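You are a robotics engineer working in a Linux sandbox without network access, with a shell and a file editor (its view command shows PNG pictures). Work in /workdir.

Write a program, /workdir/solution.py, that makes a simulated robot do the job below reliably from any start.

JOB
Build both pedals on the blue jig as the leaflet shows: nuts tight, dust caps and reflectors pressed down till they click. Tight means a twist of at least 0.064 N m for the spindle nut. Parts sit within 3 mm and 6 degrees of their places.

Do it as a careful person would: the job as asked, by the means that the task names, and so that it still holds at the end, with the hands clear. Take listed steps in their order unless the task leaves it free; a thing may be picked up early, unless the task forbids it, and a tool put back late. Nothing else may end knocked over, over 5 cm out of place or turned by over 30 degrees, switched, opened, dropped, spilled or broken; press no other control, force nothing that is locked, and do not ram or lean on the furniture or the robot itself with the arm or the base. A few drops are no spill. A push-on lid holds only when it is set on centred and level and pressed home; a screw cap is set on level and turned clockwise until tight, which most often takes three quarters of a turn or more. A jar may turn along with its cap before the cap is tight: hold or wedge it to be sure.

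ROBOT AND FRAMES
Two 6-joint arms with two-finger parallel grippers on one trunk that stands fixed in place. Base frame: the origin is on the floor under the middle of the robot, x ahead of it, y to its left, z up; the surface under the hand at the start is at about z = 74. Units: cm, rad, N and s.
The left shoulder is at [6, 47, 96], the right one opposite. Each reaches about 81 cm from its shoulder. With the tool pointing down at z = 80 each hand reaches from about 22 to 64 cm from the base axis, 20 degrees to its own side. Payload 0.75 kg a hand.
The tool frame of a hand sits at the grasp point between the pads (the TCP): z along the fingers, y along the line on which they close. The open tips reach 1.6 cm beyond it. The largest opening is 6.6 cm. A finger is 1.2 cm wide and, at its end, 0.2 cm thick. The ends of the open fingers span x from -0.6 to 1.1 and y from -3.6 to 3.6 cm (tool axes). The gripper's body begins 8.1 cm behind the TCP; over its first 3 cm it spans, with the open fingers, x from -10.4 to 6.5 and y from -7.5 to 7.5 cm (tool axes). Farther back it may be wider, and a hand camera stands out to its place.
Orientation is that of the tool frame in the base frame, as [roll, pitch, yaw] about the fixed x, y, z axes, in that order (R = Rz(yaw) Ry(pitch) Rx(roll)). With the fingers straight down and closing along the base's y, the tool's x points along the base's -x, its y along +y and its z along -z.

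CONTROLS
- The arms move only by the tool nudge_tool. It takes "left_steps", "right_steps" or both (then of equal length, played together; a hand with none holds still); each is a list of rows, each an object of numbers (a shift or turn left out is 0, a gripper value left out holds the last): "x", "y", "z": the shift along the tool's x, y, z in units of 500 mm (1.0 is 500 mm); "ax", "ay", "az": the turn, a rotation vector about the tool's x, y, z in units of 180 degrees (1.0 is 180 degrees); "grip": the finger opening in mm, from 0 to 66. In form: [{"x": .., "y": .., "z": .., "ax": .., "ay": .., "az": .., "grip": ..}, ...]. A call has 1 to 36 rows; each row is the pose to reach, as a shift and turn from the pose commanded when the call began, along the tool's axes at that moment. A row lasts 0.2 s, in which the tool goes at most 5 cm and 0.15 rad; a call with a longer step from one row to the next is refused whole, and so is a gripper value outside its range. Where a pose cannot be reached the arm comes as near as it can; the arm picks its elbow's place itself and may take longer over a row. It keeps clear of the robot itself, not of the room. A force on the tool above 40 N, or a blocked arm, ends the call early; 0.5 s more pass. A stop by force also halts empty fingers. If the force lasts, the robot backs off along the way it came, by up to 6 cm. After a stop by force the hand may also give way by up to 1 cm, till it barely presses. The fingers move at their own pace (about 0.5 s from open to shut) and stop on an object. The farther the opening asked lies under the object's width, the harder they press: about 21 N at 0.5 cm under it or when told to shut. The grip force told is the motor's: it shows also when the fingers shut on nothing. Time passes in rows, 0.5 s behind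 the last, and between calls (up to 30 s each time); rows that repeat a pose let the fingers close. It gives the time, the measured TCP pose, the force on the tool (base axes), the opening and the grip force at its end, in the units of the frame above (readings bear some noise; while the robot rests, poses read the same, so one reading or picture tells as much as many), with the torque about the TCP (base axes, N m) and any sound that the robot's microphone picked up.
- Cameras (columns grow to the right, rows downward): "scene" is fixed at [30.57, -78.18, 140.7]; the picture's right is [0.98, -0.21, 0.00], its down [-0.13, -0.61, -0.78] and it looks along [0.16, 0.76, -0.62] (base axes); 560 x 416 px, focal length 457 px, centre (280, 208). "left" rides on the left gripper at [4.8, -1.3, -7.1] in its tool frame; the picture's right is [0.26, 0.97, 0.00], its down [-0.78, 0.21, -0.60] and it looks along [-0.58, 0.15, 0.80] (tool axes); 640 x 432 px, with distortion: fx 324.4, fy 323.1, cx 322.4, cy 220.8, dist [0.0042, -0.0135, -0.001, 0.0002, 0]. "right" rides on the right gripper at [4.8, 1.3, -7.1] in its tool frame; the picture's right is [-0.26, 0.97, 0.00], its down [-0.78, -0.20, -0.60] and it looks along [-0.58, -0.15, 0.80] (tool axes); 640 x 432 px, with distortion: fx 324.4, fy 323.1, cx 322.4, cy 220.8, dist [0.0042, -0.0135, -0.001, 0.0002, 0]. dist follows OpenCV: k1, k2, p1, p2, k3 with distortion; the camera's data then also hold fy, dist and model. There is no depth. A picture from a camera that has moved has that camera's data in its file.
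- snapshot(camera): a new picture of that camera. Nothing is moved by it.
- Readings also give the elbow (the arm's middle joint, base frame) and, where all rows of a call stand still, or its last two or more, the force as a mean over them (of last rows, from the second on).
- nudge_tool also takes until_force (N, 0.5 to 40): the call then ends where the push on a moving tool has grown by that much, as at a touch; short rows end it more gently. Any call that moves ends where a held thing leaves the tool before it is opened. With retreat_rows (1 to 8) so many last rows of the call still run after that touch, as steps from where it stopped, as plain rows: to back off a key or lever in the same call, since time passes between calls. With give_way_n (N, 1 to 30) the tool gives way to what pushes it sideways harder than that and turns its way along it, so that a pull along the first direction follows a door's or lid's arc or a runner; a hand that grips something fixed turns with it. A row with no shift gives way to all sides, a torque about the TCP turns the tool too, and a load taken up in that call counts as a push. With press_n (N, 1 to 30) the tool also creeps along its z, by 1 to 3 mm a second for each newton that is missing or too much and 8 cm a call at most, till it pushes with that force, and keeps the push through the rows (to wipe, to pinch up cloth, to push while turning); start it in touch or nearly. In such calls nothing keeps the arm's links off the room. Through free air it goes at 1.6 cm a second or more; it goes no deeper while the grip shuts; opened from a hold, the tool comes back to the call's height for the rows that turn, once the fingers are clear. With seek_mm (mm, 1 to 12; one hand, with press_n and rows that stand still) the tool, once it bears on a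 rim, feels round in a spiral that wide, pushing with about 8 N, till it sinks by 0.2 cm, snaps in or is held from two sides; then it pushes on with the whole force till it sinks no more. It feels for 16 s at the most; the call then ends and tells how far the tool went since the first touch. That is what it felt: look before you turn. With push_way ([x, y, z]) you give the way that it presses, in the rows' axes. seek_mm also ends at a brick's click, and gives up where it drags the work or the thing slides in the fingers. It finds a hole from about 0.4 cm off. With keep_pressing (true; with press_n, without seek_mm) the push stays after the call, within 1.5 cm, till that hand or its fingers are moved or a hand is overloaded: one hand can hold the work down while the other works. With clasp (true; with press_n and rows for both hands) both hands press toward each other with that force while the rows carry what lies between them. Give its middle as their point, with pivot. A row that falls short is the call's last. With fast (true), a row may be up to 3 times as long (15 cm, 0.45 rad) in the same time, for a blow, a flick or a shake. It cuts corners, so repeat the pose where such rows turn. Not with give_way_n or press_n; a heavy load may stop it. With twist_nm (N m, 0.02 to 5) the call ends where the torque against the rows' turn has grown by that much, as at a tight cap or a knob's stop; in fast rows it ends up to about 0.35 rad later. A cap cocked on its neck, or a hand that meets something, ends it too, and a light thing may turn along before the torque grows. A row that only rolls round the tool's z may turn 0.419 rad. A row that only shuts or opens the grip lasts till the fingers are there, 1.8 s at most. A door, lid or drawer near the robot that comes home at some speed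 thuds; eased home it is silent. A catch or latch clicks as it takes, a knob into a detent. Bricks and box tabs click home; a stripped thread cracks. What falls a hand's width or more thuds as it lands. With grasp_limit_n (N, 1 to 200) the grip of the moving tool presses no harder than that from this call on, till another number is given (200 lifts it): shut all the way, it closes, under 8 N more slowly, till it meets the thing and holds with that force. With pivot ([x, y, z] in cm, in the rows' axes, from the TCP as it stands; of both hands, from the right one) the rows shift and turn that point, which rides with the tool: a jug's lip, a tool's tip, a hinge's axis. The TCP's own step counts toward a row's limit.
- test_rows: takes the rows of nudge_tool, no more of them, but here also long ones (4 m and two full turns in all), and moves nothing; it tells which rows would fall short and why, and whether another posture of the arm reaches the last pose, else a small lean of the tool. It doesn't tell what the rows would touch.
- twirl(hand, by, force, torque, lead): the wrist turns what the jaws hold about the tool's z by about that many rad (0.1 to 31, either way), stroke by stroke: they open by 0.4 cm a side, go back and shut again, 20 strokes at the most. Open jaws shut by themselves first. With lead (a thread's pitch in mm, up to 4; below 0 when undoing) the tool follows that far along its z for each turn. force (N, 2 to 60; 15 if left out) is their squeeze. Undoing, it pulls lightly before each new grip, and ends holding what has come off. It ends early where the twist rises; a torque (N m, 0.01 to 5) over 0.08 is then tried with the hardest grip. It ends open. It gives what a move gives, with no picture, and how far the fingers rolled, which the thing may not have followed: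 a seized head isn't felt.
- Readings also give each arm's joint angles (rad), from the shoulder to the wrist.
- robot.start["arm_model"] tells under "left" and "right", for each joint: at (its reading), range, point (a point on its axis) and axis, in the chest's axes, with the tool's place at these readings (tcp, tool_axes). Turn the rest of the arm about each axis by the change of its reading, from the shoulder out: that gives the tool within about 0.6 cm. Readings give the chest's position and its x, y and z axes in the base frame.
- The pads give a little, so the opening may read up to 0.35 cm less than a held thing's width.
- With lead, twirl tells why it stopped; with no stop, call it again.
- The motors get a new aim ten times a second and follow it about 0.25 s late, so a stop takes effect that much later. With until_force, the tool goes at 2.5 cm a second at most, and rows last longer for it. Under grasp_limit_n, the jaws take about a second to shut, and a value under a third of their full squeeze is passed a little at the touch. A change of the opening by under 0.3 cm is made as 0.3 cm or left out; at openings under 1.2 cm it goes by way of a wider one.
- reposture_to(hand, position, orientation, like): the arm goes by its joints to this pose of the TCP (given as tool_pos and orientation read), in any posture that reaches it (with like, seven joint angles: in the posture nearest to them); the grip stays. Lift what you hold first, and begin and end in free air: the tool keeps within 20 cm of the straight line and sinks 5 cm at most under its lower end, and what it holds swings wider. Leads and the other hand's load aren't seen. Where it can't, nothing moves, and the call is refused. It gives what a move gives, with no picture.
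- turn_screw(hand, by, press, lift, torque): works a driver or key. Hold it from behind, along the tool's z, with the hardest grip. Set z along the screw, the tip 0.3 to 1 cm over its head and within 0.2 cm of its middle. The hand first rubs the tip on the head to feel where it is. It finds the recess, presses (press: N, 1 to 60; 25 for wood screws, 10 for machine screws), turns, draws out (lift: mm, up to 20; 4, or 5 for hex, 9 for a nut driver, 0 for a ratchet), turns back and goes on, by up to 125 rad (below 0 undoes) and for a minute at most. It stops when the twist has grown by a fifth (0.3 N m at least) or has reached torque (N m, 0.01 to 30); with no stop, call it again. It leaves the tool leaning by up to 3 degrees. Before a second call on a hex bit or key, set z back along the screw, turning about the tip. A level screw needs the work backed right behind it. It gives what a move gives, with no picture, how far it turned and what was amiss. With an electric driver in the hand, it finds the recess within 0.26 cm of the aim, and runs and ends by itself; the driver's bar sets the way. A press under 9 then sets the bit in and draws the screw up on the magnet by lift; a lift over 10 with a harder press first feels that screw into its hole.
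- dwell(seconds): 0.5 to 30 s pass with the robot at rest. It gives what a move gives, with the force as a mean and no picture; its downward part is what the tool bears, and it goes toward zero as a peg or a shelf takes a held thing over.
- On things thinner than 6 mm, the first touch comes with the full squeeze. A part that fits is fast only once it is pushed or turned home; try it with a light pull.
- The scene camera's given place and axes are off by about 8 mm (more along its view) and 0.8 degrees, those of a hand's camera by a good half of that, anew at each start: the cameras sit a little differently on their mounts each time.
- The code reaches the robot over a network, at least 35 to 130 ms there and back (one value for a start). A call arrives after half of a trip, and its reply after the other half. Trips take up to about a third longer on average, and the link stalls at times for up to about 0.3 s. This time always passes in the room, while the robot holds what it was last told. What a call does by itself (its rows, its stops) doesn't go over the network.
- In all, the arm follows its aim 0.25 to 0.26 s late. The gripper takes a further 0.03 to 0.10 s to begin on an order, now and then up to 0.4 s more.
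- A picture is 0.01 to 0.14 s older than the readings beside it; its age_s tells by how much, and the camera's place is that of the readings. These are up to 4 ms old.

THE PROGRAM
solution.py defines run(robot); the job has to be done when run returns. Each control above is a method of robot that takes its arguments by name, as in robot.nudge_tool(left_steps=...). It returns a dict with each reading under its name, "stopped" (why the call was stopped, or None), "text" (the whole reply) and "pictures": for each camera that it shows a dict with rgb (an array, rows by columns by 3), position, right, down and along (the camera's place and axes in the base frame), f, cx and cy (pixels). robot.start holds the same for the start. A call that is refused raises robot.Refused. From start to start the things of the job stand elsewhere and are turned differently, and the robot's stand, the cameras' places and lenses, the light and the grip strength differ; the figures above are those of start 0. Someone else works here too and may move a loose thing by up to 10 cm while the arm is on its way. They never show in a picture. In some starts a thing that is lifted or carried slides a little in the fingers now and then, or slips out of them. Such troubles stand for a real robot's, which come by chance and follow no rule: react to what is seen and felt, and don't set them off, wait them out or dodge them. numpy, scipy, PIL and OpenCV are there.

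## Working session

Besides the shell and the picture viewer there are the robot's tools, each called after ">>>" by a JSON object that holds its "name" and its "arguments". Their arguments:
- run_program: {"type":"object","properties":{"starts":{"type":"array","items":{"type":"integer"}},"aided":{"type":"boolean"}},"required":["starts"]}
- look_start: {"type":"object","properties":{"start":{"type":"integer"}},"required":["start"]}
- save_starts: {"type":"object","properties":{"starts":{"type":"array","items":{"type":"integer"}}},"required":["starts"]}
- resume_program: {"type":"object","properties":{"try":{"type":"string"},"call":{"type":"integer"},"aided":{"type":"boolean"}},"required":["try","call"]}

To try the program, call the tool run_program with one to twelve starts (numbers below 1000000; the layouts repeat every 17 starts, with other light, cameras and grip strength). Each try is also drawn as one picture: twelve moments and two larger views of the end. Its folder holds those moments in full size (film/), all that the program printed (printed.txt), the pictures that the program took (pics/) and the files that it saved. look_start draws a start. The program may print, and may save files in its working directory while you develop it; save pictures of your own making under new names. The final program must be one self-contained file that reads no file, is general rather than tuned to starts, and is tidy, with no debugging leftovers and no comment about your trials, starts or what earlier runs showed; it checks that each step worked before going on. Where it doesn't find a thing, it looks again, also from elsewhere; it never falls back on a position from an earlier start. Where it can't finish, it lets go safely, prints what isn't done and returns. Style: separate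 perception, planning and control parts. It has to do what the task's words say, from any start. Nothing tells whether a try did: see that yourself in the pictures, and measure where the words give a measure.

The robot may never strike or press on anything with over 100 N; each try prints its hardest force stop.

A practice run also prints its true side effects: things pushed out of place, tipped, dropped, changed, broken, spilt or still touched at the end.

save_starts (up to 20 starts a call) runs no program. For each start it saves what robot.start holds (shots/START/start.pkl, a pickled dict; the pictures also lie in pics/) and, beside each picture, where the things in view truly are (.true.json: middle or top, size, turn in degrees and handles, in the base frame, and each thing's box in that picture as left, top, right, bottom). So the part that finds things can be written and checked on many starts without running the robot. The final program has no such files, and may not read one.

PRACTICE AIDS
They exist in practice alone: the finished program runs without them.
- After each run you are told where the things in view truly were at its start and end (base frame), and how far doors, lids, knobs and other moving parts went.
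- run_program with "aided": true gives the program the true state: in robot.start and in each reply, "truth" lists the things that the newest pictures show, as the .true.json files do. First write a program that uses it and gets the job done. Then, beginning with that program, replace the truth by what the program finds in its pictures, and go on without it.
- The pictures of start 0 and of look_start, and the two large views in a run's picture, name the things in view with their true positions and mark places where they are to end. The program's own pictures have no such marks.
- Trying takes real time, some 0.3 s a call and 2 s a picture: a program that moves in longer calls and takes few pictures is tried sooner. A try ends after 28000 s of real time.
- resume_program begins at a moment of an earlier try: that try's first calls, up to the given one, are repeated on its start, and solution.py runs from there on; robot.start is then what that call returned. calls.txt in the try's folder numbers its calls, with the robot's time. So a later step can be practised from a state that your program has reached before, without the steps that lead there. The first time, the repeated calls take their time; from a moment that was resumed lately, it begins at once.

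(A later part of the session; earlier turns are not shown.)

```bash
cd /workdir; awk '{n=substr($1,2)+0} n>=725 && n<=812' runs/054_start178/log.txt | cut -c1-140; ls runs/054_start178/v | sort -n | awk -F. '$1>=700 && $1<=960 && $2=="jpg" {printf "%s ", $1}'; cat dev/vs.py | head -n 20
```

```text
#725   grip 0 gap 1.33 N 18.5 Fz 2.1 tz 0.0
#725   twist -0.040 gap 1.33 Fz 2.1 z 89.47
#726   twist -0.010 gap 1.24 Fz 2.0 z 88.96
#726  stroke free from 48 n 24
#727   grip 2.3 gap 2.35 N 0.1 Fz 0.1 tz 0.07
#732   settled [ 0.13 -0.21 -0.76] F [ 4.1  3.1 -1.9]
#733   grip 0 gap 1.34 N 18.4 Fz -0.2 tz 0.0
#733   twist -0.040 gap 1.34 Fz -0.2 z 89.24
#734   twist 0.020 gap 1.26 Fz 0.6 z 88.78
#734  stroke free from 48 n 25
#735   grip 2.3 gap 2.24 N 0.1 Fz 1.1 tz 0.02
#737   settled [ 0.27  1.07 -0.66] F [-3.7 -3.3  0.2]
#738   grip 0 gap 1.33 N 18.3 Fz -0.2 tz 0.02
#738   twist -0.020 gap 1.33 Fz -0.2 z 89.22
#739   twist 0.040 gap 1.24 Fz -0.5 z 88.79
#739  stroke free from 48 n 26
#740   grip 2.3 gap 2.35 N 0.1 Fz 0.5 tz 0.04
#741   track body 0.72/647 body built [53.4 -1.9 82.2] tilt 0 yaw -146
#741   look right jig 0.80/421
#743   settled [ 0.07  0.43 -0.12] F [-3.6 -3.1  0.7]
#744   grip 0 gap 1.33 N 17.6 Fz -0.3 tz -0.03
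#744   twist -0.070 gap 1.33 Fz -0.3 z 89.28
#745   twist 0.020 gap 1.26 Fz 0.2 z 88.81
#745  stroke free from 48 n 27
#746   grip 2.3 gap 2.35 N 0.1 Fz 0.1 tz 0.04
#747   settled [-0.58  0.16  0.82] F [-3.4 -3.6 -0.1]
#748   grip 0 gap 1.33 N 18.1 Fz 0.4 tz -0.01
#748   twist -0.050 gap 1.33 Fz 0.4 z 89.45
#749   twist -0.020 gap 1.24 Fz 0.8 z 88.98
#749  stroke free from 48 n 28
#750   grip 2.3 gap 2.35 N 0.1 Fz 0.9 tz -0.07
#753   settled [ 0.6   0.31 -0.2 ] F [-3.8 -2.8  0.1]
#754   grip 0 gap 0.0 N 12.0 Fz 5.7 tz -0.03
#754  stroke lost from 48 n 28
#756   grip 2.3 gap 2.3 N 0.1 Fz -0.6 tz -0.02
#758   track body 0.79/352 body built [53.3 -2.  82.2] tilt 0 yaw -162
#758   look right jig 0.60/73 tray 0.95/148
#760   track body 0.75/399 body built [53.3 -2.  82.2] tilt 0 yaw -162
#760   look right jig 0.73/97 tray 0.95/144
#763   settled [0.61 0.65 0.63] F [-4.1 -2.2  0.4]
#764   grip 0 gap 1.43 N 15.8 Fz -0.3 tz 0.04
#764   twist 0.000 gap 1.43 Fz -0.3 z 89.18
#765   twist 0.020 gap 1.43 Fz -0.7 z 88.73
#765  stroke free from 48 n 29
#766   grip 2.3 gap 2.33 N 0.0 Fz -0.8 tz 0.04
#767   track body 0.58/529 body built [53.4 -2.  82.2] tilt 0 yaw -166
#767   look right jig 0.80/438
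#769   settled [-0.54  1.01  0.13] F [-3.9 -2.6  0.6]
#770   grip 0 gap 1.41 N 17.0 Fz 0.9 tz 0.01
#770   twist -0.030 gap 1.41 Fz 0.9 z 89.13
#771   twist 0.040 gap 1.26 Fz -0.1 z 88.78
#771  stroke free from 48 n 30
#772   grip 2.3 gap 2.24 N 0.1 Fz 1.7 tz -0.05
#774   settled [ 0.36 -0.62  0.54] F [-4.  -3.9  0.4]
#775   grip 0 gap 1.24 N 17.4 Fz 1.9 tz -0.02
#775   twist -0.065 gap 1.24 Fz 1.9 z 89.17
#776   twist 0.035 gap 1.24 Fz -0.3 z 88.75
#776  stroke free from 48 n 31
#777   grip 2.3 gap 2.35 N 0.0 Fz -0.3 tz 0.0
#779   settled [1.25 0.01 0.54] F [-2.9 -2.5  0.8]
#780   grip 0 gap 1.33 N 18.1 Fz 1.8 tz 0.01
#780   twist -0.040 gap 1.33 Fz 1.8 z 89.18
#781   twist 0.000 gap 1.26 Fz 1.0 z 88.73
#781  stroke free from 48 n 32
#782   grip 2.3 gap 2.35 N 0.0 Fz 0.1 tz -0.01
#784   settled [1.02 0.61 0.46] F [-2.9 -2.2  0.1]
#785   grip 0 gap 0.0 N 12.0 Fz 2.3 tz 0.01
#785  stroke lost from 48 n 32
#787   grip 2.3 gap 2.3 N 0.1 Fz -1.5 tz 0.0
#789   track body 0.75/371 body built [53.4 -1.9 82.2] tilt 0 yaw -160
#789   look right jig 0.70/71 tray 0.97/150
#791   track body 0.73/378 body built [53.4 -1.9 82.2] tilt 0 yaw -160
#791   look right jig 0.69/77 tray 0.95/147
#792   settled [-0.39  0.57  0.75] F [-3.6 -3.2  0.2]
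#793   grip 0 gap 1.26 N 17.0 Fz 1.9 tz 0.06
#793   twist 0.010 gap 1.26 Fz 1.9 z 89.47
#794   twist 0.020 gap 1.24 Fz 2.3 z 88.95
#794  stroke free from 48 n 33
#795   grip 2.3 gap 2.35 N 0.1 Fz 0.4 tz -0.02
#796   settled [0.36 0.16 0.49] F [-4.  -2.  -0.3]
#797   grip 0 gap 1.28 N 17.4 Fz 1.0 tz 0.08
#797   twist 0.030 gap 1.28 Fz 1.0 z 89.15
#798   twist 0.020 gap 1.24 Fz 1.5 z 88.79
#798  stroke free from 48 n 34
#799   grip 2.3 gap 2.35 N 0.0 Fz 1.3 tz -0.02
#801   settled [ 0.14 -0.35 -0.62] F [-2.7 -2.3  0.3]
#802   grip 0 gap 1.9 N 17.7 Fz 0.7 tz 0.03
#802   twist -0.020 gap 1.9 Fz 0.7 z 88.91
#803   twist -0.020 gap 1.28 Fz 1.3 z 88.65
#803  stroke free from 48 n 35
#804   grip 2.3 gap 2.28 N 0.1 Fz -0.1 tz 0.08
#809   settled [-0.3  -0.73 -2.4 ] F [ 4.1  3.6 -1.9]
#810   grip 0 gap 1.92 N 19.6 Fz -0.1 tz -0.03
#810   twist -0.080 gap 1.92 Fz -0.1 z 88.79
#811   twist -0.060 gap 1.8 Fz 0.9 z 88.84
#812   twist -0.100 gap 1.34 Fz 1.1 z 88.99
719 741 758 760 767 789 791 816 840 842 852 854 864 866 882 909 956 958 960 """vs.py RUN cols scale [S/][r]N[:x,y,w,h] ...   (S/ switches to another start; 'r' = no overlay; N snaps to the nearest earlier picture)"""
import sys, cv2, numpy as np, glob, os
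if os.path.exists('/workdir/tmp/a.png'): os.remove('/workdir/tmp/a.png')
run = sorted(glob.glob(f'/workdir/runs/{sys.argv[1]}' + ('' if 'start' in sys.argv[1] else '*')))[-1]; cols, sc = int(sys.argv[2]), float(sys.argv[3]); ims = []; crop = None
for a in sys.argv[4:]:
    if '/' in a: s, a = a.split('/'); run = run.split('_start')[0] + '_start' + s
    n, *c = a.split(':'); crop = list(map(int, c[0].split(','))) if c and c[0] else None if c else crop
    k = max(int(os.path.basename(f)[:-4]) for f in glob.glob(run + '/v/*.npy') if int(os.path.basename(f)[:-4]) <= int(n.lstrip('r')))
    im = cv2.imread(f"{run}/v/{k}.jpg"); im = ((im / 255.) ** .72 * 255).astype(np.uint8); x, y, w, h = crop or (0, 0, 640, 432)
    im = cv2.resize(im[y:y + h, x:x + w], None, fx=sc, fy=sc, interpolation=cv2.INTER_CUBIC if sc > 1 else cv2.INTER_AREA)
    if n[0] != 'r':
        for p in np.load(f'{run}/v/{k}.npy'): cv2.circle(im, tuple((((p - [x, y] + .5) * sc - .5) * 16).clip(-9e4, 9e4).astype(int).tolist()), 10 if sc > 1 else 6, (0, 255, 255), -1, cv2.LINE_AA, 4)
    cv2.putText(im, str(k), (3, 13), 0, .45, (0, 0, 255), 1, 16); ims.append(im)
h, w = max(i.shape[0] for i in ims), max(i.shape[1] for i in ims)
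W = np.zeros((h * ((len(ims) + cols - 1) // cols), w * cols, 3), np.uint8)
for j, im in enumerate(ims): W[j // cols * h:j // cols * h + im.shape[0], j % cols * w:j % cols * w + im.shape[1]] = im
cv2.imwrite('/workdir/tmp/a.png', W)
```

```bash
cd /workdir; ls runs | tail -n 15; wc -l src/*.py; cat src/p9_skills.py
```

```text
053_start7
053_start8
053_start9
054_start178
054_start179
054_start180
054_start181
054_start182
054_start183
054_start184
054_start185
054_start186
054_start187
054_start188
054_start189
    89 src/p0_head.py
   118 src/p1_shape.py
   122 src/p2_things.py
   120 src/p3_filter.py
   274 src/p4_view.py
   140 src/p5_hand.py
   432 src/p6_scene.py
   527 src/p7_plan.py
   114 src/p8_arm.py
   484 src/p9_skills.py
   362 src/pa_job.py
  2782 total
# ======================================================================================
# Control: what one hand does with the parts
# ======================================================================================

THIN = ('seal', 'washer', 'reflector')
GUIDED = 0.5
ASTRAY = 0.55
ON_SHOULDER = 1.05
STROKE = 48 * DEG
NUT_SQUEEZE = 20
NUT_GAPS = (1.05, 1.37)
TIGHT = 0.08


class Worker:
    """The skills of one arm. Each checks its own result and raises a Mishap where that is wrong."""

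    TOUCH, JAMMED, BLOCKED = 3.5, 5.5, 14.0
    SLIPS = (spread([0.015, 0.005, 0.015], [0.15, 0.5, 0.15]), spread([0.15, 0.02, 0.15], [1, 5, 1]),
             spread([0.5, 0.03, 0.5], [2, 14, 2]))
    SHIFTS = (spread([0.02, 0.02, 0], [0, 0, 0.3]), spread([0.3, 0.3, 0.03], [1, 1, 5]))

    def __init__(self, robot, scene, planner, hand):
        self.scene, self.planner, self.hand, self.arm = scene, planner, hand, Arm(robot, hand)
        self.load, self.load_gap, self.parked, self.partner = None, 0.0, False, None

    # ----- moving and looking

    def _check(self, done):
        if self.load and self.hand.gap < 0.4 * self.load_gap:
            part, self.load = self.load, None
            part.lose()
            raise Mishap(f'the {part.name} has left the fingers')
        if not done:
            raise Mishap(f'the {self.hand.name} arm was stopped')

    def move(self, target, step=2.5, **options):
        self._check(self.arm.move(target, step, **options))

    def travel(self, target, grip=None):
        self.parked = False
        path = self.planner.route(self.hand, target, max(self.hand.gap, grip or 0), self.load)
        self._check(self.arm.follow(path, grip=grip))

    def settle(self, target, point, across=0.08, height=0.08, tries=6):
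        """Trims until a point of the tool is where it is at a target pose; a blocked tool eases off instead.
        Gives how far over its aim the point has stayed."""
        for left in range(tries, -1, -1):
            error = apply(target, point) - apply(self.hand.tool.pose, point)
            if np.linalg.norm(self.hand.force) > self.BLOCKED:
                self.move(self.hand.tool.pose, free=False)
                break
            if not left or np.hypot(*error[:2]) < across and abs(error[2]) < height:
                break
            self._check(self.arm.edge(point, 0.7 * error[:2], -0.7 * error[2] * (abs(error[2]) > height)))
        return -error[2]

    def back_off(self, way):
        """Draws the empty fingers back along themselves."""
        target = backed(self.hand.tool.pose, way)
        if self.hand.reaches(target):
            self.arm.move(target, 1.2)

    def park(self):
        if not self.parked:
            spot = np.array([31, 53 * self.hand.side, 103])
            options = [pose(spot, tool_axes(0.25 * self.hand.side, 0.25) @ rz(roll * DEG)) for roll in range(0, 360, 20)]
            self.travel(min(filter(self.hand.reaches, options),
                            key=lambda tool: abs(self.hand.joints_for(tool)[5] - 0.8 * self.hand.joints[5])))
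            self.parked = True

    def look(self, skip=None, spun=None):
        """Takes a picture, and fits to it the load, a body that may have spun, and the fixed things.
        A hand sees its own reflector edge on, so how that has slipped is told by the partner while it watches."""
        view = self.scene.view(self.hand)
        if self.load:
            self._follow_load(view, self.SLIPS[:1] if self.load.name == 'reflector' else self.SLIPS)
        if spun:
            self.scene.follow_spin(view, spun)
        self.scene.anchor(view, [skip, spun])
        if self.load and not self.partner.parked:
            self._follow_load(self.partner.look(spun=spun), self.SLIPS[1:])
        return view

    def _follow_load(self, view, slips):
        view.track(self.load, slips, pose(apply(self.load.pose, self.load.grasp.point), self.hand.tool.pose[:3, :3]))
        if self.load.name == 'reflector':
            self._square(np.cross(EZ, self.load.grasp.tool[:3, 1]), 0.1 * DEG)

    def watch(self, part):
        """Comes to look at a part in the partner's hand, along the line on which the fingers close on it."""
        across = part.holder.tool.pose[:3, 1] * [1, 1, 0]
        sight = across * np.sign(across @ (part.position - self.hand.shoulder)) - 0.6 * EZ
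        with contextlib.suppress(Mishap):
            self.travel(self.planner.vantage(part.position, 30, sight, [self.hand])[1], 6.6)

    # ----- taking and putting down

    def inspect(self, part, grasp):
        """Goes near a part and finds out exactly how it stands."""
        self.travel(self.planner.grasp_pose(part.pose, grasp, 1), grasp.opening)
        view = self.look(part)
        self.scene.check_loose(view, part)
        if part.parent:
            self._sight(part, view)
        elif not self.scene.spot(part, [view], part.centre, 18):
            raise Mishap(f'the {part.name} is no longer there')

    def _sight(self, part, view):
        """Fits a part that is about to be taken; it is gone if neither its edges nor its colours show.
        A reflector in its holder can only stand as the slot does."""
        slotted = part.name == 'reflector' and part.parent is not None
        support = view.track(part, self.SHIFTS[:1] if slotted else self.SHIFTS, pose(part.centre), 0.4)
        if support < 0.4 and view.count > 12 and (support < 0.15 or view.presence(part) < 0.85):
            part.lose()
            raise Mishap(f'the {part.name} is no longer there')

    def pick(self, part, grasp):
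        def target(share=0.0):
            return self.planner.grasp_pose(part.pose, grasp, share)

        pad, planned, before = apply(inverse(grasp.tool), grasp.point), target(), target(0.6)
        self.travel(before, grasp.opening)
        try:
            self._sight(part, self.look(part))
            self.move(target(0.3), 1.2)
            self._sight(part, self.look(part))
            self.move(raised(target(0.04), 0.25), 0.8)
            self.settle(raised(target(), 0.25), pad, 0.12, 0.2, 3)
            self._sight(part, self.look(part))
            if self.settle(raised(target(), -0.15 * (part.parent is None and part.name in THIN)), pad) > 0.6:
                raise Mishap(f'something keeps the fingers from the {part.name}')
            self.arm.grip(0, 2, grasp_limit_n=GRIP_LIMITS.get(part.name, 200))
            if not max(0.12, grasp.width - 0.36) < self.hand.gap < grasp.width + 0.3:
                self.arm.grip(grasp.opening)
                part.loosen(self.SHIFTS[1], pose(part.centre))
                raise Mishap(f'the fingers missed the {part.name}')
            self._lift(part, grasp)
        except Mishap:
            part.failures.append(planned)
            self.arm.move(before, 1.2)
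            raise

    def _lift(self, part, grasp):
        """Lifts a gripped part clear. If it jams in its holder and takes the tray along, both are put back."""
        tray, gripped = part.parent, self.hand.tool.pose
        self._take_up(part, grasp)
        self.move(raised(gripped, LIFT), 0.6)
        if tray and self.hand.force[2] < -self.JAMMED and self.scene.view(self.hand).match([tray])[0] < 0.6:
            self.move(gripped, 0.4, free=False)
            self._let_go().reset(tray, part.home, self.SHIFTS[0])
            part.state = 'free'
            tray.loosen(SHOVES[0])
            raise Mishap(f'the {part.name} jams in its holder')
        self.look()

    def _take_up(self, part, grasp):
        """From now on the part rides with the tool, centred and squared by the pads."""
        tool, tray = self.hand.tool, part.parent
        part.attach(tool)
        part.local = part.local @ pose(grasp.point, turn(grasp.skew)) @ pose(-grasp.point)
        part.loosen(spread([0.05, 0.15, 0.05], 1.5 + np.linalg.norm(grasp.skew) / DEG / 4), pose(apply(part.pose, grasp.point), tool.pose[:3, :3]))
        local, rows = part.seen_from(tool)
        self.scene.belief.observe((rows[:3] - skew(local[:3, :3] @ grasp.point) @ rows[3:])[1], -apply(local, grasp.point)[1], 0.02)
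        part.state, part.holder, part.grasp = 'held', self.hand, grasp
        self.load, self.load_gap = part, self.hand.gap
        self._square(EZ, DEG)
        if tray:
            tray.loosen(spread([0.08, 0.08, 0], [0, 0, 0.3]))

    def _square(self, way, doubt):
        """Takes in that a direction of the load lies along the pads."""
        local, rows = self.load.seen_from(self.hand.tool)
        way = local[:3, :3] @ way
        self.scene.belief.observe(-(skew(way) @ rows[3:])[1], -way[1], doubt)

    def _let_go(self):
        part, self.load = self.load, None
        self.arm.grip(max(part.grasp.width + 1.0, 1.6))
        part.holder = None
        return part

    def set_down(self, goal):
        """Puts the load on the table."""
        def target(height):
            tool = goal @ inverse(self.load.local)
            return raised(tool, height + max(0, TABLE - apply(tool, PAD)[:, 2].min()))

        self.travel(target(LIFT))
        self.look()
        self.move(target(0.5), 0.6)
        self.settle(target(0.4), self.load.local[:3, 3], 0.3, 0.15, 3)
        for height in (0.0, -0.25, -0.5):
            self.move(target(height), 0.3, free=False)
            if self.hand.force[2] > self.TOUCH:
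                break
        self.move(target(0), 0.3, free=False)
        part = self._let_go()
        part.reset(None, goal, self.SHIFTS[1])
        part.state = 'free'
        self.back_off(STAND_OFF)
        if not self.scene.spot(part, [self.look(part)], part.centre, 18):
            raise Mishap(f'the {part.name} did not stay where it was put')

    def drag(self, part, tool, shift):
        """Rests the shut fingertips on a loose part and draws it along; where it has got to is left to be seen."""
        self.arm.grip(0, grasp_limit_n=200)
        self.travel(raised(tool, 3))
        self.look(part)
        self.move(raised(tool, 0.6), 0.8)
        self.look(part)
        self.settle(raised(tool, 0.4), pad_point(tool[:3, :3], 0.02), 0.15, 0.15, 3)
        part.lose()
        part.failures = [tool]
        for pressed in (raised(tool, -depth) for depth in (0.2, 0.4, 0.6)):
            self.move(pressed, 0.3, free=False)
            if self.hand.force[2] > self.JAMMED:
                break
        self._check(self.arm.follow(straight(self.hand, pressed, shifted(pressed, shift), 0.5), free=False))
        part.local = shifted(part.local, shift)
        self.move(shifted(tool, shift + 3 * EZ), 0.8)

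    # ----- fitting

    def _offset(self, place):
        """How far the load lies beside the way into its place, and the height of its foot there. What counts is
        the point that meets the rim or, once the place guides the load, the point that the fingers hold."""
        local = inverse(place.base.pose) @ self.load.pose
        depth = place.fit.entry - local[2, 3]
        along = self.load.grasp.point[2] if depth > GUIDED else max(depth, 0)
        beside = (apply(local, along * EZ) - place.local(0)[:3, 3]) * [1, 1, 0]
        return place.base.pose[:3, :3] @ beside, local[2, 3]

    def _feel(self, place, rise=0.0):
        """The offset as a picture shows it while the load may be moving the pedal, and how far that is lifted."""
        place.pedal.rock(0 if place.kind == 'spindle' else 1.2, rise)
        self.look(spun=place.pedal.body)
        found = *self._offset(place), place.pedal.sway.local[2, 3]
        place.pedal.rock(0)
        return found

    def _caught(self, place, target):
        """Whether the nut has caught its thread: lifted a little, it then takes the spindle along."""
        for aim in (0.35, 0.55, 0.75):
            self.move(target(place.fit.entry + aim), 0.6, free=False)
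            if self._offset(place)[1] > place.fit.entry + 0.25:
                break
        _, height, rise = self._feel(place, 0.3)
        return rise > max(0.2, height - place.fit.entry + 0.25)

    def _sink(self, place, target, aim):
        """Lowers the load until it is deep enough to let go, or bears on something."""
        fit, stride = place.fit, 0.9
        while aim > fit.release - 0.8:
            aim = max(aim - stride, fit.release) if aim > fit.release else aim - 0.25
            self.move(target(aim), 0.3 if stride < 1 else 0.4, free=False, rest=0)
            height = self._offset(place)[1]
            if height < fit.release + 0.15 or (self.hand.force[2] > self.TOUCH and height - aim > 0.25) or height - aim > 1:
                return
            stride = 0.3 if height - aim > 0.25 or height > fit.entry - 0.3 else 1.2

    def find_flats(self, goal):
        """Looks at the shoulder of the held spindle in several lights, while it hangs upright over its goal."""
        views = []
        for angle in (-25 * DEG, 25 * DEG, 0):
            tool = raised(goal @ pose(axes=rz(angle)) @ inverse(self.load.local), 4.5)
            if not angle or self.hand.reaches(tool) and self.planner.room(self.hand, tool, self.hand.gap)[0] > 1.5:
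                self.travel(tool)
                views.append(self.look())
        with self.scene.recalling():
            self.scene.find_flats(self.load, views)

    def _twists(self, place, start, span):
        """Turns about the socket, in small steps from a start to either side, for which there is room and reach."""
        pivot, tool, steps = place.pose(0), self.hand.tool.pose, []
        for way in (1, -1):
            for angle in way * np.arange(3, span + 1, 3) * DEG:
                turned = pivot @ pose(axes=rz(angle)) @ inverse(pivot) @ tool
                if not self.hand.reaches(turned) or self.planner.room(self.hand, turned, self.hand.gap)[0] < 0.8:
                    break
                steps.append(start + angle)
            steps += steps[-2::-1] if way > 0 else []
        return steps + [start]

    def insert(self, place, goal):
        """Lowers the load into its place. Where it meets a rim it is lifted off, moved over and lowered again.
        The tool keeps the load upright until that is guided; from then on the load may pivot in the pads.
        A spindle that bears on its shoulder is twisted until it sinks. A reflector that has slid off
        its rim is lifted straight up and stays in the hand, for a new start."""
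        def target(height):
            upright, held = place.pose(height, yaw + twist), self.load.grasp.point
            axes = (upright @ inverse(self.load.local if hold is None else hold))[:3, :3]
            return pose(apply(upright, held) + lead - axes @ apply(self.load.local, held), axes)

        fit, yaw, clicks = place.fit, place.yaw_of(goal), self.arm.clicks
        hold, lead, twist = None, np.zeros(3), 0.0
        self.travel(target(fit.entry + 1.6))
        if place.end and not self.partner.load:
            self.partner.watch(self.load)
        self.look(spun=place.pedal.body)
        height = fit.entry
        self.move(target(height + 0.9), 0.6)
        self.look()
        for hop in range(18):
            self.move(target(height + 0.4), 0.6, free=False, rest=0)
            if hop == 0:
                lead -= 0.7 * self._feel(place)[0]
            before = self.load.local if hold is None else hold
            self._sink(place, target, height + 0.4)
            beside, height, _ = self._feel(place)
            if place.end and np.linalg.norm(beside) > ASTRAY:
                return self.move(raised(self.hand.tool.pose, fit.entry + 1.6 - height), 0.6, free=False)
            deep = height < fit.deep + 0.025 * hop * (place.kind in SNAPS)
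            inside = place.kind in SNAPS and self.arm.clicks > clicks or deep and np.linalg.norm(beside) < fit.snug * (1 + hop / 8)
            if self._caught(place, target) if place.kind == 'nut' and not (inside and hop > 8) else inside:
                break
            lead = np.clip(lead - 0.5 * beside, -0.6, 0.6)
            hold = before if height < fit.entry - GUIDED else None
            if place.kind == 'spindle' and height < ON_SHOULDER:
                for twist in self._twists(place, twist, 33 if hop % 4 == 3 else 9):
                    self.move(target(height - 0.6), 0.6, free=False, rest=0)
                    if self._offset(place)[1] < height - 0.3:
                        height -= 0.6
                        break
        else:
            self.move(target(fit.entry + 1.6), 0.6, free=False)
            raise Mishap(f'the {place.kind} does not go in')
        hold = before
        self.move(target(height), 0.3, free=False)
        self._leave(place, yaw, clicks)

    def _leave(self, place, yaw, clicks):
        """Lets go of the load and sees that it has come to rest in its place."""
        part = self._let_go()
        place.clicked = place.kind in SNAPS and self.arm.clicks > clicks
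        place.take(yaw)
        place.pedal.seat.loosen(spread([0.02, 0.02, 0], [0.1, 0.1, 0]))
        for way in (3.5, 3.0):
            self.back_off(way)
            if self.scene.confirms(self.look(part, place.pedal.body), part):
                return
        part.lose()
        raise Mishap(f'the {part.name} is not in its place')

    # ----- working on what is built

    def press(self, part, pedal, axes):
        """Presses a part's top with shut fingertips, ever harder, and tells whether it clicked.
        The push aims at the socket, so that it doesn't rock the spindle, and begins only in firm touch."""
        def target(height):
            return pad_pose(part.top + height * EZ, axes, 0.02)

        def on_top():
            beside = apply(self.hand.tool.pose, tip) - apply(target(0), tip)
            return beside[2] > -0.35 and np.hypot(*beside[:2]) < 0.6

        tip, clicks = pad_point(axes, 0.02), self.arm.clicks
        self.travel(target(2))
        self.arm.grip(0, grasp_limit_n=200)
        self.look(spun=pedal.body)
        self.move(target(0.6), 0.6)
        self.look(spun=pedal.body)
        self.settle(target(0.35), tip, 0.08, 0.15, 4)
        for depth in np.arange(0.1, 0.5, 0.05):
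            self.settle(target(-depth), tip, tries=1)
            if self.hand.force[2] > self.TOUCH + 1 and apply(self.hand.tool.pose, tip)[2] < apply(target(0.25), tip)[2]:
                break
        touch, way = self.hand.tool.pose, unit(pedal.seat.position - apply(target(0), tip))
        for force in range(16, SNAPS[part.name].force + 1, 8):
            if self.arm.clicks > clicks or not (
                    on_top() and self.arm.push(touch, tip, way, [*np.linspace(5, force, 1 + force // 5), force, force, force / 2, 4])):
                break
        slid = self.arm.clicks == clicks and not on_top()
        self.move(target(2), 0.8)
        if slid:
            part.failures.append(target(0))
            raise Mishap(f'the fingertips slid off the {part.name}')
        return self.arm.clicks > clicks

    def sweep(self, body, by, end, axes):
        """Pushes the body round on its spindle by an angle."""
        def target(angle):
            return push_pose(body.pose, angle, np.sign(by), end, axes)

        start = -RUN_UP * np.sign(by)
        self.travel(raised(target(start), 3))
        self.arm.grip(0, grasp_limit_n=200)
        before = body.local
        self.look(spun=body)
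        by -= turn_vector(body.local[:3, :3] @ before[:3, :3].T)[2]
        self.move(target(start), 0.8)
        self.settle(target(start), FINGER_TIP * EZ, 0.3, 0.15, 3)
        angles = np.linspace(start, by, 2 + int(abs(by - start) / (4 * DEG)))
        last = target(by + start / 3)
        self._check(self.arm.follow([self.hand.joints_for(target(angle)) for angle in angles[1:]], free=False))
        body.local = body.local @ pose(axes=rz(by))
        self.move(raised(last, 3), 0.8)
        self.look(spun=body)

    def centre_washer(self, pedal, axes):
        """Pinches a washer to the middle. The fingertips have to pass just over the barrel's rim,
        so they go higher after meeting the barrel, and lower after missing it."""
        def target(height):
            return pad_pose(apply(pedal.sway.pose, height * EZ), axes, 0.08)

        height = NUT_HOME - 0.1
        self.travel(backed(target(height), 4), 3.2)
        self.look(spun=pedal.body)
        self.move(backed(target(height), 1.5), 1.2)
        self.look(spun=pedal.body)
        self.move(target(height), 0.8)
        for _ in range(8):
            self.settle(target(height), pad_point(axes, 0.08), 0.15, 0.05, 4)
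            self.arm.grip(0, 3, grasp_limit_n=NUT_SQUEEZE)
            height += 0.06 if self.hand.gap > 2 * WASHER_RADIUS + 0.1 else -0.06
            self.arm.grip(3.2)
        self.back_off(4)

    def _twist(self, idle):
        """How much harder than in idle strokes the fingers twist; a high reading is repeated, as one alone is noisy."""
        if len(idle) < 5:
            return 0.0
        readings = [self.hand.torque[2] - np.median(idle)]
        while len(readings) < 5 and np.mean(readings) > TIGHT / 2:
            self.arm.wait()
            readings.append(self.hand.torque[2] - np.median(idle))
        return np.mean(readings)

    def _stroke(self, target, step, idle):
        """Grips the nut and turns it on in steps, small ones once it resists; tells whether it got tight."""
        done, turned = self.arm.grip(0, grasp_limit_n=NUT_SQUEEZE), 0.0
        while self.hand.gap > NUT_GAPS[0]:
            self._check(done)
            twist = self._twist(idle)
            resists = twist > TIGHT / 2
            if twist < TIGHT and turned >= STROKE + 12 * DEG * resists:
                idle += [] if resists else [self.hand.torque[2]]
                break
            ahead = turned + 6 * DEG if resists else min(turned + step, STROKE)
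            angles = np.linspace(turned, ahead, 2 + int((ahead - turned) / (8.1 * DEG)))[1:]
            done = self.arm.follow([self.hand.joints_for(raised(target(angle), -0.15)) for angle in angles], free=False, rest=0)
            if twist >= TIGHT and turned > 0:
                return True
            turned = ahead
        return False

    def screw(self, nut, pedal, axes, idle, strokes):
        """Runs the nut down by some strokes and tells whether it got tight; idle gathers the twist of free strokes.
        Fingers that have slid off the nut draw back before they open, and then grip lower.
        They grip higher while their gap is that of the washer under it."""
        def target(turned):
            middle = max(nut.local[2, 3] + 0.3, NUT_HOME + 0.5) + lift
            return pad_pose(apply(pedal.sway.pose, middle * EZ), rz(-turned) @ axes, 0.4)

        lift, wide, missed = 0.0, 0, 0
        for stroke in range(strokes):
            if stroke == 0 or missed:
                self.travel(backed(target(0), 4), 2.3)
                self.look(spun=pedal.body)
                self.move(backed(target(0), 1.5), 1.2)
            if stroke % 4 == 0 or missed:
                nut.loosen(spread([0, 0, 0.03 + 0.1 * missed], [0, 0, 15]))
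                view = self.look(spun=pedal.body)
                if missed > 2 and not self.scene.confirms(view, nut):
                    nut.lose()
                    raise Mishap('the nut has come off')
            self.move(target(0), 2.9)
            self.settle(target(0), pad_point(axes, 0.4), 0.15, 0.1, 4)
            near = nut.local[2, 3] < NUT_HOME + 0.14
            try:
                tight, gap = self._stroke(target, STROKE / 4 if near else STROKE, idle), self.hand.gap
            finally:
                if self.hand.gap < NUT_GAPS[0]:
                    self.back_off(3)
                self.arm.grip(2.3)
            if tight:
                return True
            wide, missed = (wide + 1) * (gap > NUT_GAPS[1]), (missed + 1) * (gap < NUT_GAPS[0])
            lift = np.clip(lift + 0.05 * (wide > 3) - 0.08 * (missed > 0), -0.3, 0.2)
            if not missed:
                closing = (inverse(pedal.sway.pose) @ self.hand.tool.pose)[:2, 1]
                nut.local = pose(max(nut.local[2, 3] - NUT_PITCH / 6, NUT_HOME) * EZ, rz(math.atan2(*closing[::-1])))
        return False
```

```bash
cd /workdir; cat src/pa_job.py
```

```text
# ======================================================================================
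# The job
# ======================================================================================

class Job:
    """Takes the leaflet's steps in their order, each on both pedals."""

    STEPS = ('spindle', 'seal', 'inner bearing', 'body', 'outer bearing', 'washer', 'nut', 'cap', 'reflector')
    LOOKOUTS = ((42, 45), (41, 24), (40, 4), (61, 4), (62, 25), (62, 46))
    IN_LINE = math.pi / 2

    def __init__(self, robot):
        self.robot, self.scene = robot, Scene(robot)
        self.planner = Planner(self.scene)
        self.workers = {hand: Worker(robot, self.scene, self.planner, hand) for hand in self.scene.hands}
        for hand, worker in self.workers.items():
            worker.partner = self.workers[self.scene.other(hand)]
        self.places, self.crooked, self.sights = [], [], 0

    def use(self, hand):
        """The worker of a hand, with the other hand out of its way."""
        self.workers[hand].partner.park()
        return self.workers[hand]

    def attempt(self, action, *arguments):
        """Tries an action until it works, a few times at most; tells whether it did."""
        for _ in range(6):
            try:
                action(*arguments)
                return True
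            except (Mishap, self.robot.Refused) as mishap:
                print(f'Mishap: {mishap}.')
        return False

    # ----- finding things

    def view_of(self, point, distance, sight=-EZ, hands=None, spun=None):
        hand, tool = self.planner.vantage(point, distance, sight, hands)
        worker = self.use(hand)
        worker.travel(tool, None if worker.load else 6.6)
        return worker.look(spun=spun) if self.scene.fixed else self.scene.view(hand)

    def next_sight(self):
        """A line of sight: straight down at first, and then slanting in ever new directions."""
        self.sights += 1
        return -EZ + 0.55 * (self.sights > 1) * rz(2.2 * self.sights) @ EX

    def views_around(self, point, distance, hands=None):
        views = []
        for _ in range(3):
            with contextlib.suppress(Mishap):
                views.append(self.view_of(point, distance, self.next_sight(), hands))
        return views

    def survey(self):
        """Views of the whole table."""
        sight, views = self.next_sight(), []
        for hand, (x, y) in itertools.product(self.scene.hands, self.LOOKOUTS):
            with contextlib.suppress(Mishap):
                views.append(self.view_of(np.array([x, y * hand.side, TABLE]), 32, sight, [hand]))
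        return views

    def explore(self):
        """Finds everything, and gives each pedal the parts on its own side."""
        scene = self.scene
        scene.fixed = []
        views = self.survey()
        with scene.recalling():
            if not scene.lay_out(views):
                raise Mishap('the jig and the trays were not found')
            for part in scene.parts:
                if part.state == 'lost':
                    scene.spot(part, views)
        for part in scene.parts:
            if part.state == 'lost':
                with contextlib.suppress(Mishap):
                    self.find(part)
        for kind in self.STEPS:
            parts = sorted((part for part in scene.parts if part.name == kind), key=lambda part: -part.position[1])
            wanted = itertools.product(scene.pedals.values(), (1, -1) if kind == 'reflector' else (0,))
            self.places += [Place(pedal, kind, part, end) for (pedal, end), part in zip(wanted, parts)]

    def find(self, part):
        """Looks for a lost part around where it was last, and then all over the table."""
        last = np.array([*part.centre[:2], TABLE + 2])
        if not (on_table(last) and self.follow_up(part, self.views_around(last, 30), last, 30)
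                or self.follow_up(part, self.survey(), last, np.inf)):
            part.reset(None, pose(last), spread(0, 0))
            raise Mishap(f'the {part.name} was not found')

    def follow_up(self, part, views, last, within):
        """Looks closely at whatever may be a part in some views, and at its holder; tells whether it was found."""
        with self.scene.recalling():
            leads = Hunt(self.scene, part, views).leads(last, within) if views else []
        if part.tray and np.linalg.norm(((home := part.tray.pose @ part.home)[:3, 3] - last)[:2]) < min(within, 2.5):
            leads.append(home)
        for lead in leads:
            part.reset(None, lead, spread(0, 0))
            part.state = 'free'
            if self.examine(part):
                return True
        return False

    def examine(self, part):
        """Looks closely from three sides how a loose part lies; tells whether it is there at all."""
        views = self.views_around(part.centre, 14 + 1.5 * part.shape.radius)
        with self.scene.recalling():
            return self.scene.spot(part, views, part.centre, part.shape.radius + 3)

    def sits(self, place):
        """Looks from two sides whether a part that was lost over its place has got into it.
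        A spindle has to show in both views, and is still free if it stands on its shoulder."""
        part, last, seat, spindle = place.part, place.part.pose, place.pose(place.fit.seat), place.kind == 'spindle'
        if np.linalg.norm((part.centre - seat[:3, 3])[:2]) > 3:
            return False
        views = []
        for across in (-0.7, 0.7):
            sight = np.array([1.8 if place.fit.lean > 0 else 0.4, across, -1]) - 1.8 * place.outward
            with contextlib.suppress(Mishap):
                views.append(self.view_of(apply(seat, part.shape.middle), 11 + part.shape.radius, sight, spun=place.pedal.body))
        place.take(place.yaw_of(last))
        if place.wrench:
            part.local = place.local(np.clip((inverse(place.base.pose) @ last)[2, 3], NUT_HOME, place.fit.seat), place.yaw_of(last))
        part.loosen(spread([0, 0, 0.6 * spindle], 0))
        with self.scene.recalling():
            shows = sum(self.scene.confirms(view.recall(self.scene.things), part) for view in views)
        if shows <= spindle:
            part.reset(None, last, spread(0, 0))
            part.lose()
        elif spindle and part.local[2, 3] > place.fit.deep:
            part.attach(None)
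            part.state = 'free'
        return part.state != 'lost'

    # ----- the steps

    def build(self, place):
        """Brings a part to its place and does what makes it stay there."""
        part, pedal = place.part, place.pedal
        for _ in range(8):
            if part.state != 'built':
                self.bring(place)
        if part.state != 'built':
            raise Mishap(f'the {part.name} does not get to its place')
        if place.kind == 'body':
            pedal.body = part
            self.turn(pedal, self.IN_LINE, math.pi, 10 * DEG)
        elif place.kind == 'nut':
            self.tighten(place)
        elif place.kind in SNAPS and not place.clicked:
            self.press(place)
        place.done = True

    def leg(self, place, detour=None):
        """The next leg of a part's way. If there is none, a held part is set down,
        and a loose one is sought anew, since it may have been seen wrongly."""
        leg = self.planner.plan(place, detour)
        if leg.hand is None:
            if place.part.parent is None:
                place.part.lose()
            self.empty_hands()
            raise Mishap(f'no grasp takes the {place.kind} to its place')
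        return leg

    def drag(self, place):
        """Drags a part that lies where the fingers can hardly take it into the open; tells whether it did.
        A cap may roll away, so it is dragged only if no grasp is left."""
        part = place.part
        if part.parent is None and part.centre[2] < TABLE + 3.5:
            cost = self.planner.plan(place).cost
            if cost == np.inf or part.name != 'cap' and (cost > 70 or len(part.failures) > 2):
                with contextlib.suppress(Mishap):
                    self.make_way(self.scene.pedals.values(), math.pi, lambda: self.planner.dragging(part)[0], 40)
                    _, hand, tool, shift = self.planner.dragging(part)
                    self.use(hand).drag(part, tool, shift)
        return part.state == 'lost'

    def fetch(self, place, detour):
        """Finds a part and takes it up; tells whether a hand holds it now."""
        part = place.part
        for lost in self.scene.parts:
            if lost.state == 'lost' and lost is not part and lost.position.any():
                with contextlib.suppress(Mishap):
                    self.find(lost)
        if part.state == 'free' and part.parent is None and part.failures:
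            self.examine(part)
        if part.state == 'lost':
            if self.sits(place):
                return False
            self.find(part)
        if place.end:
            self.make_way([place.pedal], 2 * math.pi, lambda: self.planner.plan(place, False).cost, 2)
        self.make_way(self.scene.pedals.values(), math.pi * (1 + abs(place.end)), lambda: self.planner.plan(place).cost, 30)
        if self.drag(place):
            return False
        leg = self.leg(place, detour)
        self.use(leg.hand).inspect(part, leg.grasp)
        leg = self.leg(place, detour)
        self.use(leg.hand).pick(part, leg.grasp)
        return True

    def bring(self, place, detour=None):
        """Takes a part one leg nearer to its place. One that was loose and doesn't go in
        may have been seen the wrong way up, so it is set down and looked at again."""
        part = place.part
        from_holder = part.state == 'free' and part.parent is not None
        if part.state != 'held' and not self.fetch(place, detour):
            return
        leg = self.leg(place, detour)
        if leg.final and place.kind == 'spindle' and not from_holder:
            self.use(leg.hand).find_flats(leg.target)
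            leg = self.leg(place, detour)
        if not leg.final:
            return self.use(leg.hand).set_down(leg.target)
        try:
            self.use(leg.hand).insert(place, leg.target)
        except Mishap:
            if not from_holder:
                self.empty_hands()
            raise

    def bring_forward(self, place):
        """Moves a loose part to a handier spot, if by its turn the pedals would bar the way to it."""
        earlier = [one for one in self.places[:self.places.index(place)] if not one.done]
        with self.scene.imagining([(one.part, one.base, one.local(one.fit.seat, self.IN_LINE)) for one in earlier]):
            later = self.planner.plan(place).cost
        if later > self.planner.REGRASP and later > self.planner.plan(place, True).cost + 2:
            self.bring(place, True)

    def make_way(self, pedals, span, weigh, bearable):
        """Turns the body of one of some pedals within a span, if that eases a step whose cost is more than bearable."""
        def cost():
            try:
                return weigh()
            except Mishap:
                return np.inf

        best = (cost(), None, 0)
        for by, pedal in itertools.product(sorted(np.arange(span / 2, -span / 2, -15 * DEG), key=abs)[1:], pedals):
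            if pedal.body and best[0] > bearable + abs(by):
                with self.scene.imagining([(pedal.body, pedal.sway, pedal.body.local @ pose(axes=rz(by)))]):
                    best = min(best, (cost() + 1.5 + abs(by), pedal, by), key=lambda option: option[0])
        _, pedal, by = best
        if pedal:
            self.turn(pedal, pedal.yaw + by, 2 * math.pi, 7 * DEG)

    def turn(self, pedal, yaw, period, tolerance):
        """Pushes a body round until it has a yaw; each push goes farther by what the last one that way fell short."""
        short = {1: 0.0, -1: 0.0}
        for _ in range(10):
            before = pedal.yaw
            by = wrap(yaw - before, period)
            if abs(by) < tolerance:
                return
            way = int(np.sign(by))
            by = by / math.ceil(abs(by) / (65 * DEG)) + way * short[way]
            hand, end, axes = self.planner.sweep(pedal.body, by)
            self.use(hand).sweep(pedal.body, by, end, axes)
            short[way] = np.clip(way * wrap(before + by - pedal.yaw), -4 * DEG, 10 * DEG)
        raise Mishap('the body does not turn as it should')

    def screw(self, place, strokes):
        """Screws a nut on and tells whether it is tight. The tool is always held the same way, so that the twists compare."""
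        place.wrench = place.wrench or (*self.planner.fingertips(
            place.part, apply(place.pedal.sway.pose, (NUT_HOME + 0.6) * EZ), 0.3, 2.3, (0, -STROKE / 2, -STROKE))[1:], [])
        hand, axes, idle = place.wrench
        try:
            return self.use(hand).screw(place.part, place.pedal, axes, idle, strokes)
        finally:
            self.workers[hand].back_off(4)

    def centre_washer(self, pedal, nut):
        """Sees that the washer has not been knocked aside while the nut was set on.
        The finger on the side where it sticks out goes a little lower than the other."""
        def washer_offset():
            view = self.view_of(pedal.body.centre, 20, spun=pedal.body)
            return view.washer_offset(apply(pedal.sway.pose, NUT_HOME * EZ), nut)

        if np.linalg.norm(offset := washer_offset()) > 0.16:
            along = math.atan2(offset[1], offset[0]) + math.pi / 2
            _, hand, axes = self.planner.fingertips(nut, apply(pedal.sway.pose, NUT_HOME * EZ), 0.02, 3.2,
                                                    costs=lambda azimuth: (wrap(azimuth - along, math.pi) / 0.2) ** 2)
            self.use(hand).centre_washer(pedal, turn(2.5 * DEG * np.cross(EZ, unit(offset))) @ axes)
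            if np.linalg.norm(washer_offset()) > 0.16:
                raise Mishap('the washer is off centre')

    def tighten(self, place):
        """Screws a nut on by a turn, centres the washer while that is still loose, and screws the nut tight."""
        if not place.wrench:
            self.screw(place, 6)
        self.attempt(self.centre_washer, place.pedal, place.part)
        if not self.screw(place, 70):
            raise Mishap('the nut does not get tight')
        with contextlib.suppress(Mishap):
            self.view_of(place.pedal.body.centre, 20, hands=[place.wrench[0]], spun=place.pedal.body)

    def press(self, place):
        """Presses a cap or a reflector home. One that stays silent may be home already, or not there at all."""
        part, pedal = place.part, place.pedal
        if place.end:
            self.make_way([pedal], 2 * math.pi, lambda: self.planner.pressing(place)[0], 4)
        _, hand, axes = self.planner.pressing(place)
        try:
            place.clicked = any(self.use(hand).press(part, pedal, axes) for _ in range(2))
        except Mishap:
            self.is_home(place)
            raise
        place.clicked = place.clicked or self.is_home(place)
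        if not place.clicked:
            raise Mishap(f'the {part.name} does not click')
        place.take(place.yaw_of(part.pose))

    def is_home(self, place):
        """Looks from the side whether a part is as deep as it goes; one that doesn't show there is lost."""
        part = place.part
        part.loosen(spread([0, 0, 0.25], 0))
        view = self.view_of(part.top - EZ, 13, 1.8 * EX - EZ - 1.3 * place.outward, spun=place.pedal.body)
        if not self.scene.confirms(view, part):
            part.lose()
        return part.state == 'built' and part.local[2, 3] < SNAPS[place.kind].home + 0.12

    def straighten(self, pedal):
        """Sees that a body is in line with the jig."""
        self.view_of(pedal.body.centre, 20, spun=pedal.body)
        self.turn(pedal, self.IN_LINE, math.pi, 2.5 * DEG)

    def work(self):
        for worker in self.workers.values():
            self.attempt(worker.park)
        if not self.places and not self.attempt(self.explore):
            return
        for place in self.places:
            if place.kind in ('body', 'cap') and place.part.state == 'free' and not self.places[0].done:
                self.attempt(self.bring_forward, place)
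                self.attempt(self.empty_hands)
        for k, place in enumerate(self.places):
            if not place.done and all(one.done or one.end for one in self.places[:k] if one.pedal is place.pedal):
                self.attempt(self.build, place)
                self.attempt(self.empty_hands)
        self.crooked = [pedal for pedal in self.scene.pedals.values() if pedal.body and not self.attempt(self.straighten, pedal)]

    def empty_hands(self):
        for worker in self.workers.values():
            if worker.load:
                self.use(worker.hand).set_down(self.planner.parking(worker.load))

    def finish(self):
        """Lets go, takes the hands clear and tells what is not done."""
        self.attempt(self.empty_hands)
        for worker in self.workers.values():
            self.attempt(worker.park)
        undone = [str(place) for place in self.places if not place.done] if self.places else ['the whole job']
        undone += ['bringing a body in line with the jig'] * len(self.crooked)
        print('Not done: ' + ', '.join(undone) + '.' if undone else 'Both pedals are built.')


def run(robot):
    job = Job(robot)
    try:
        job.work()
    finally:
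        job.finish()
```

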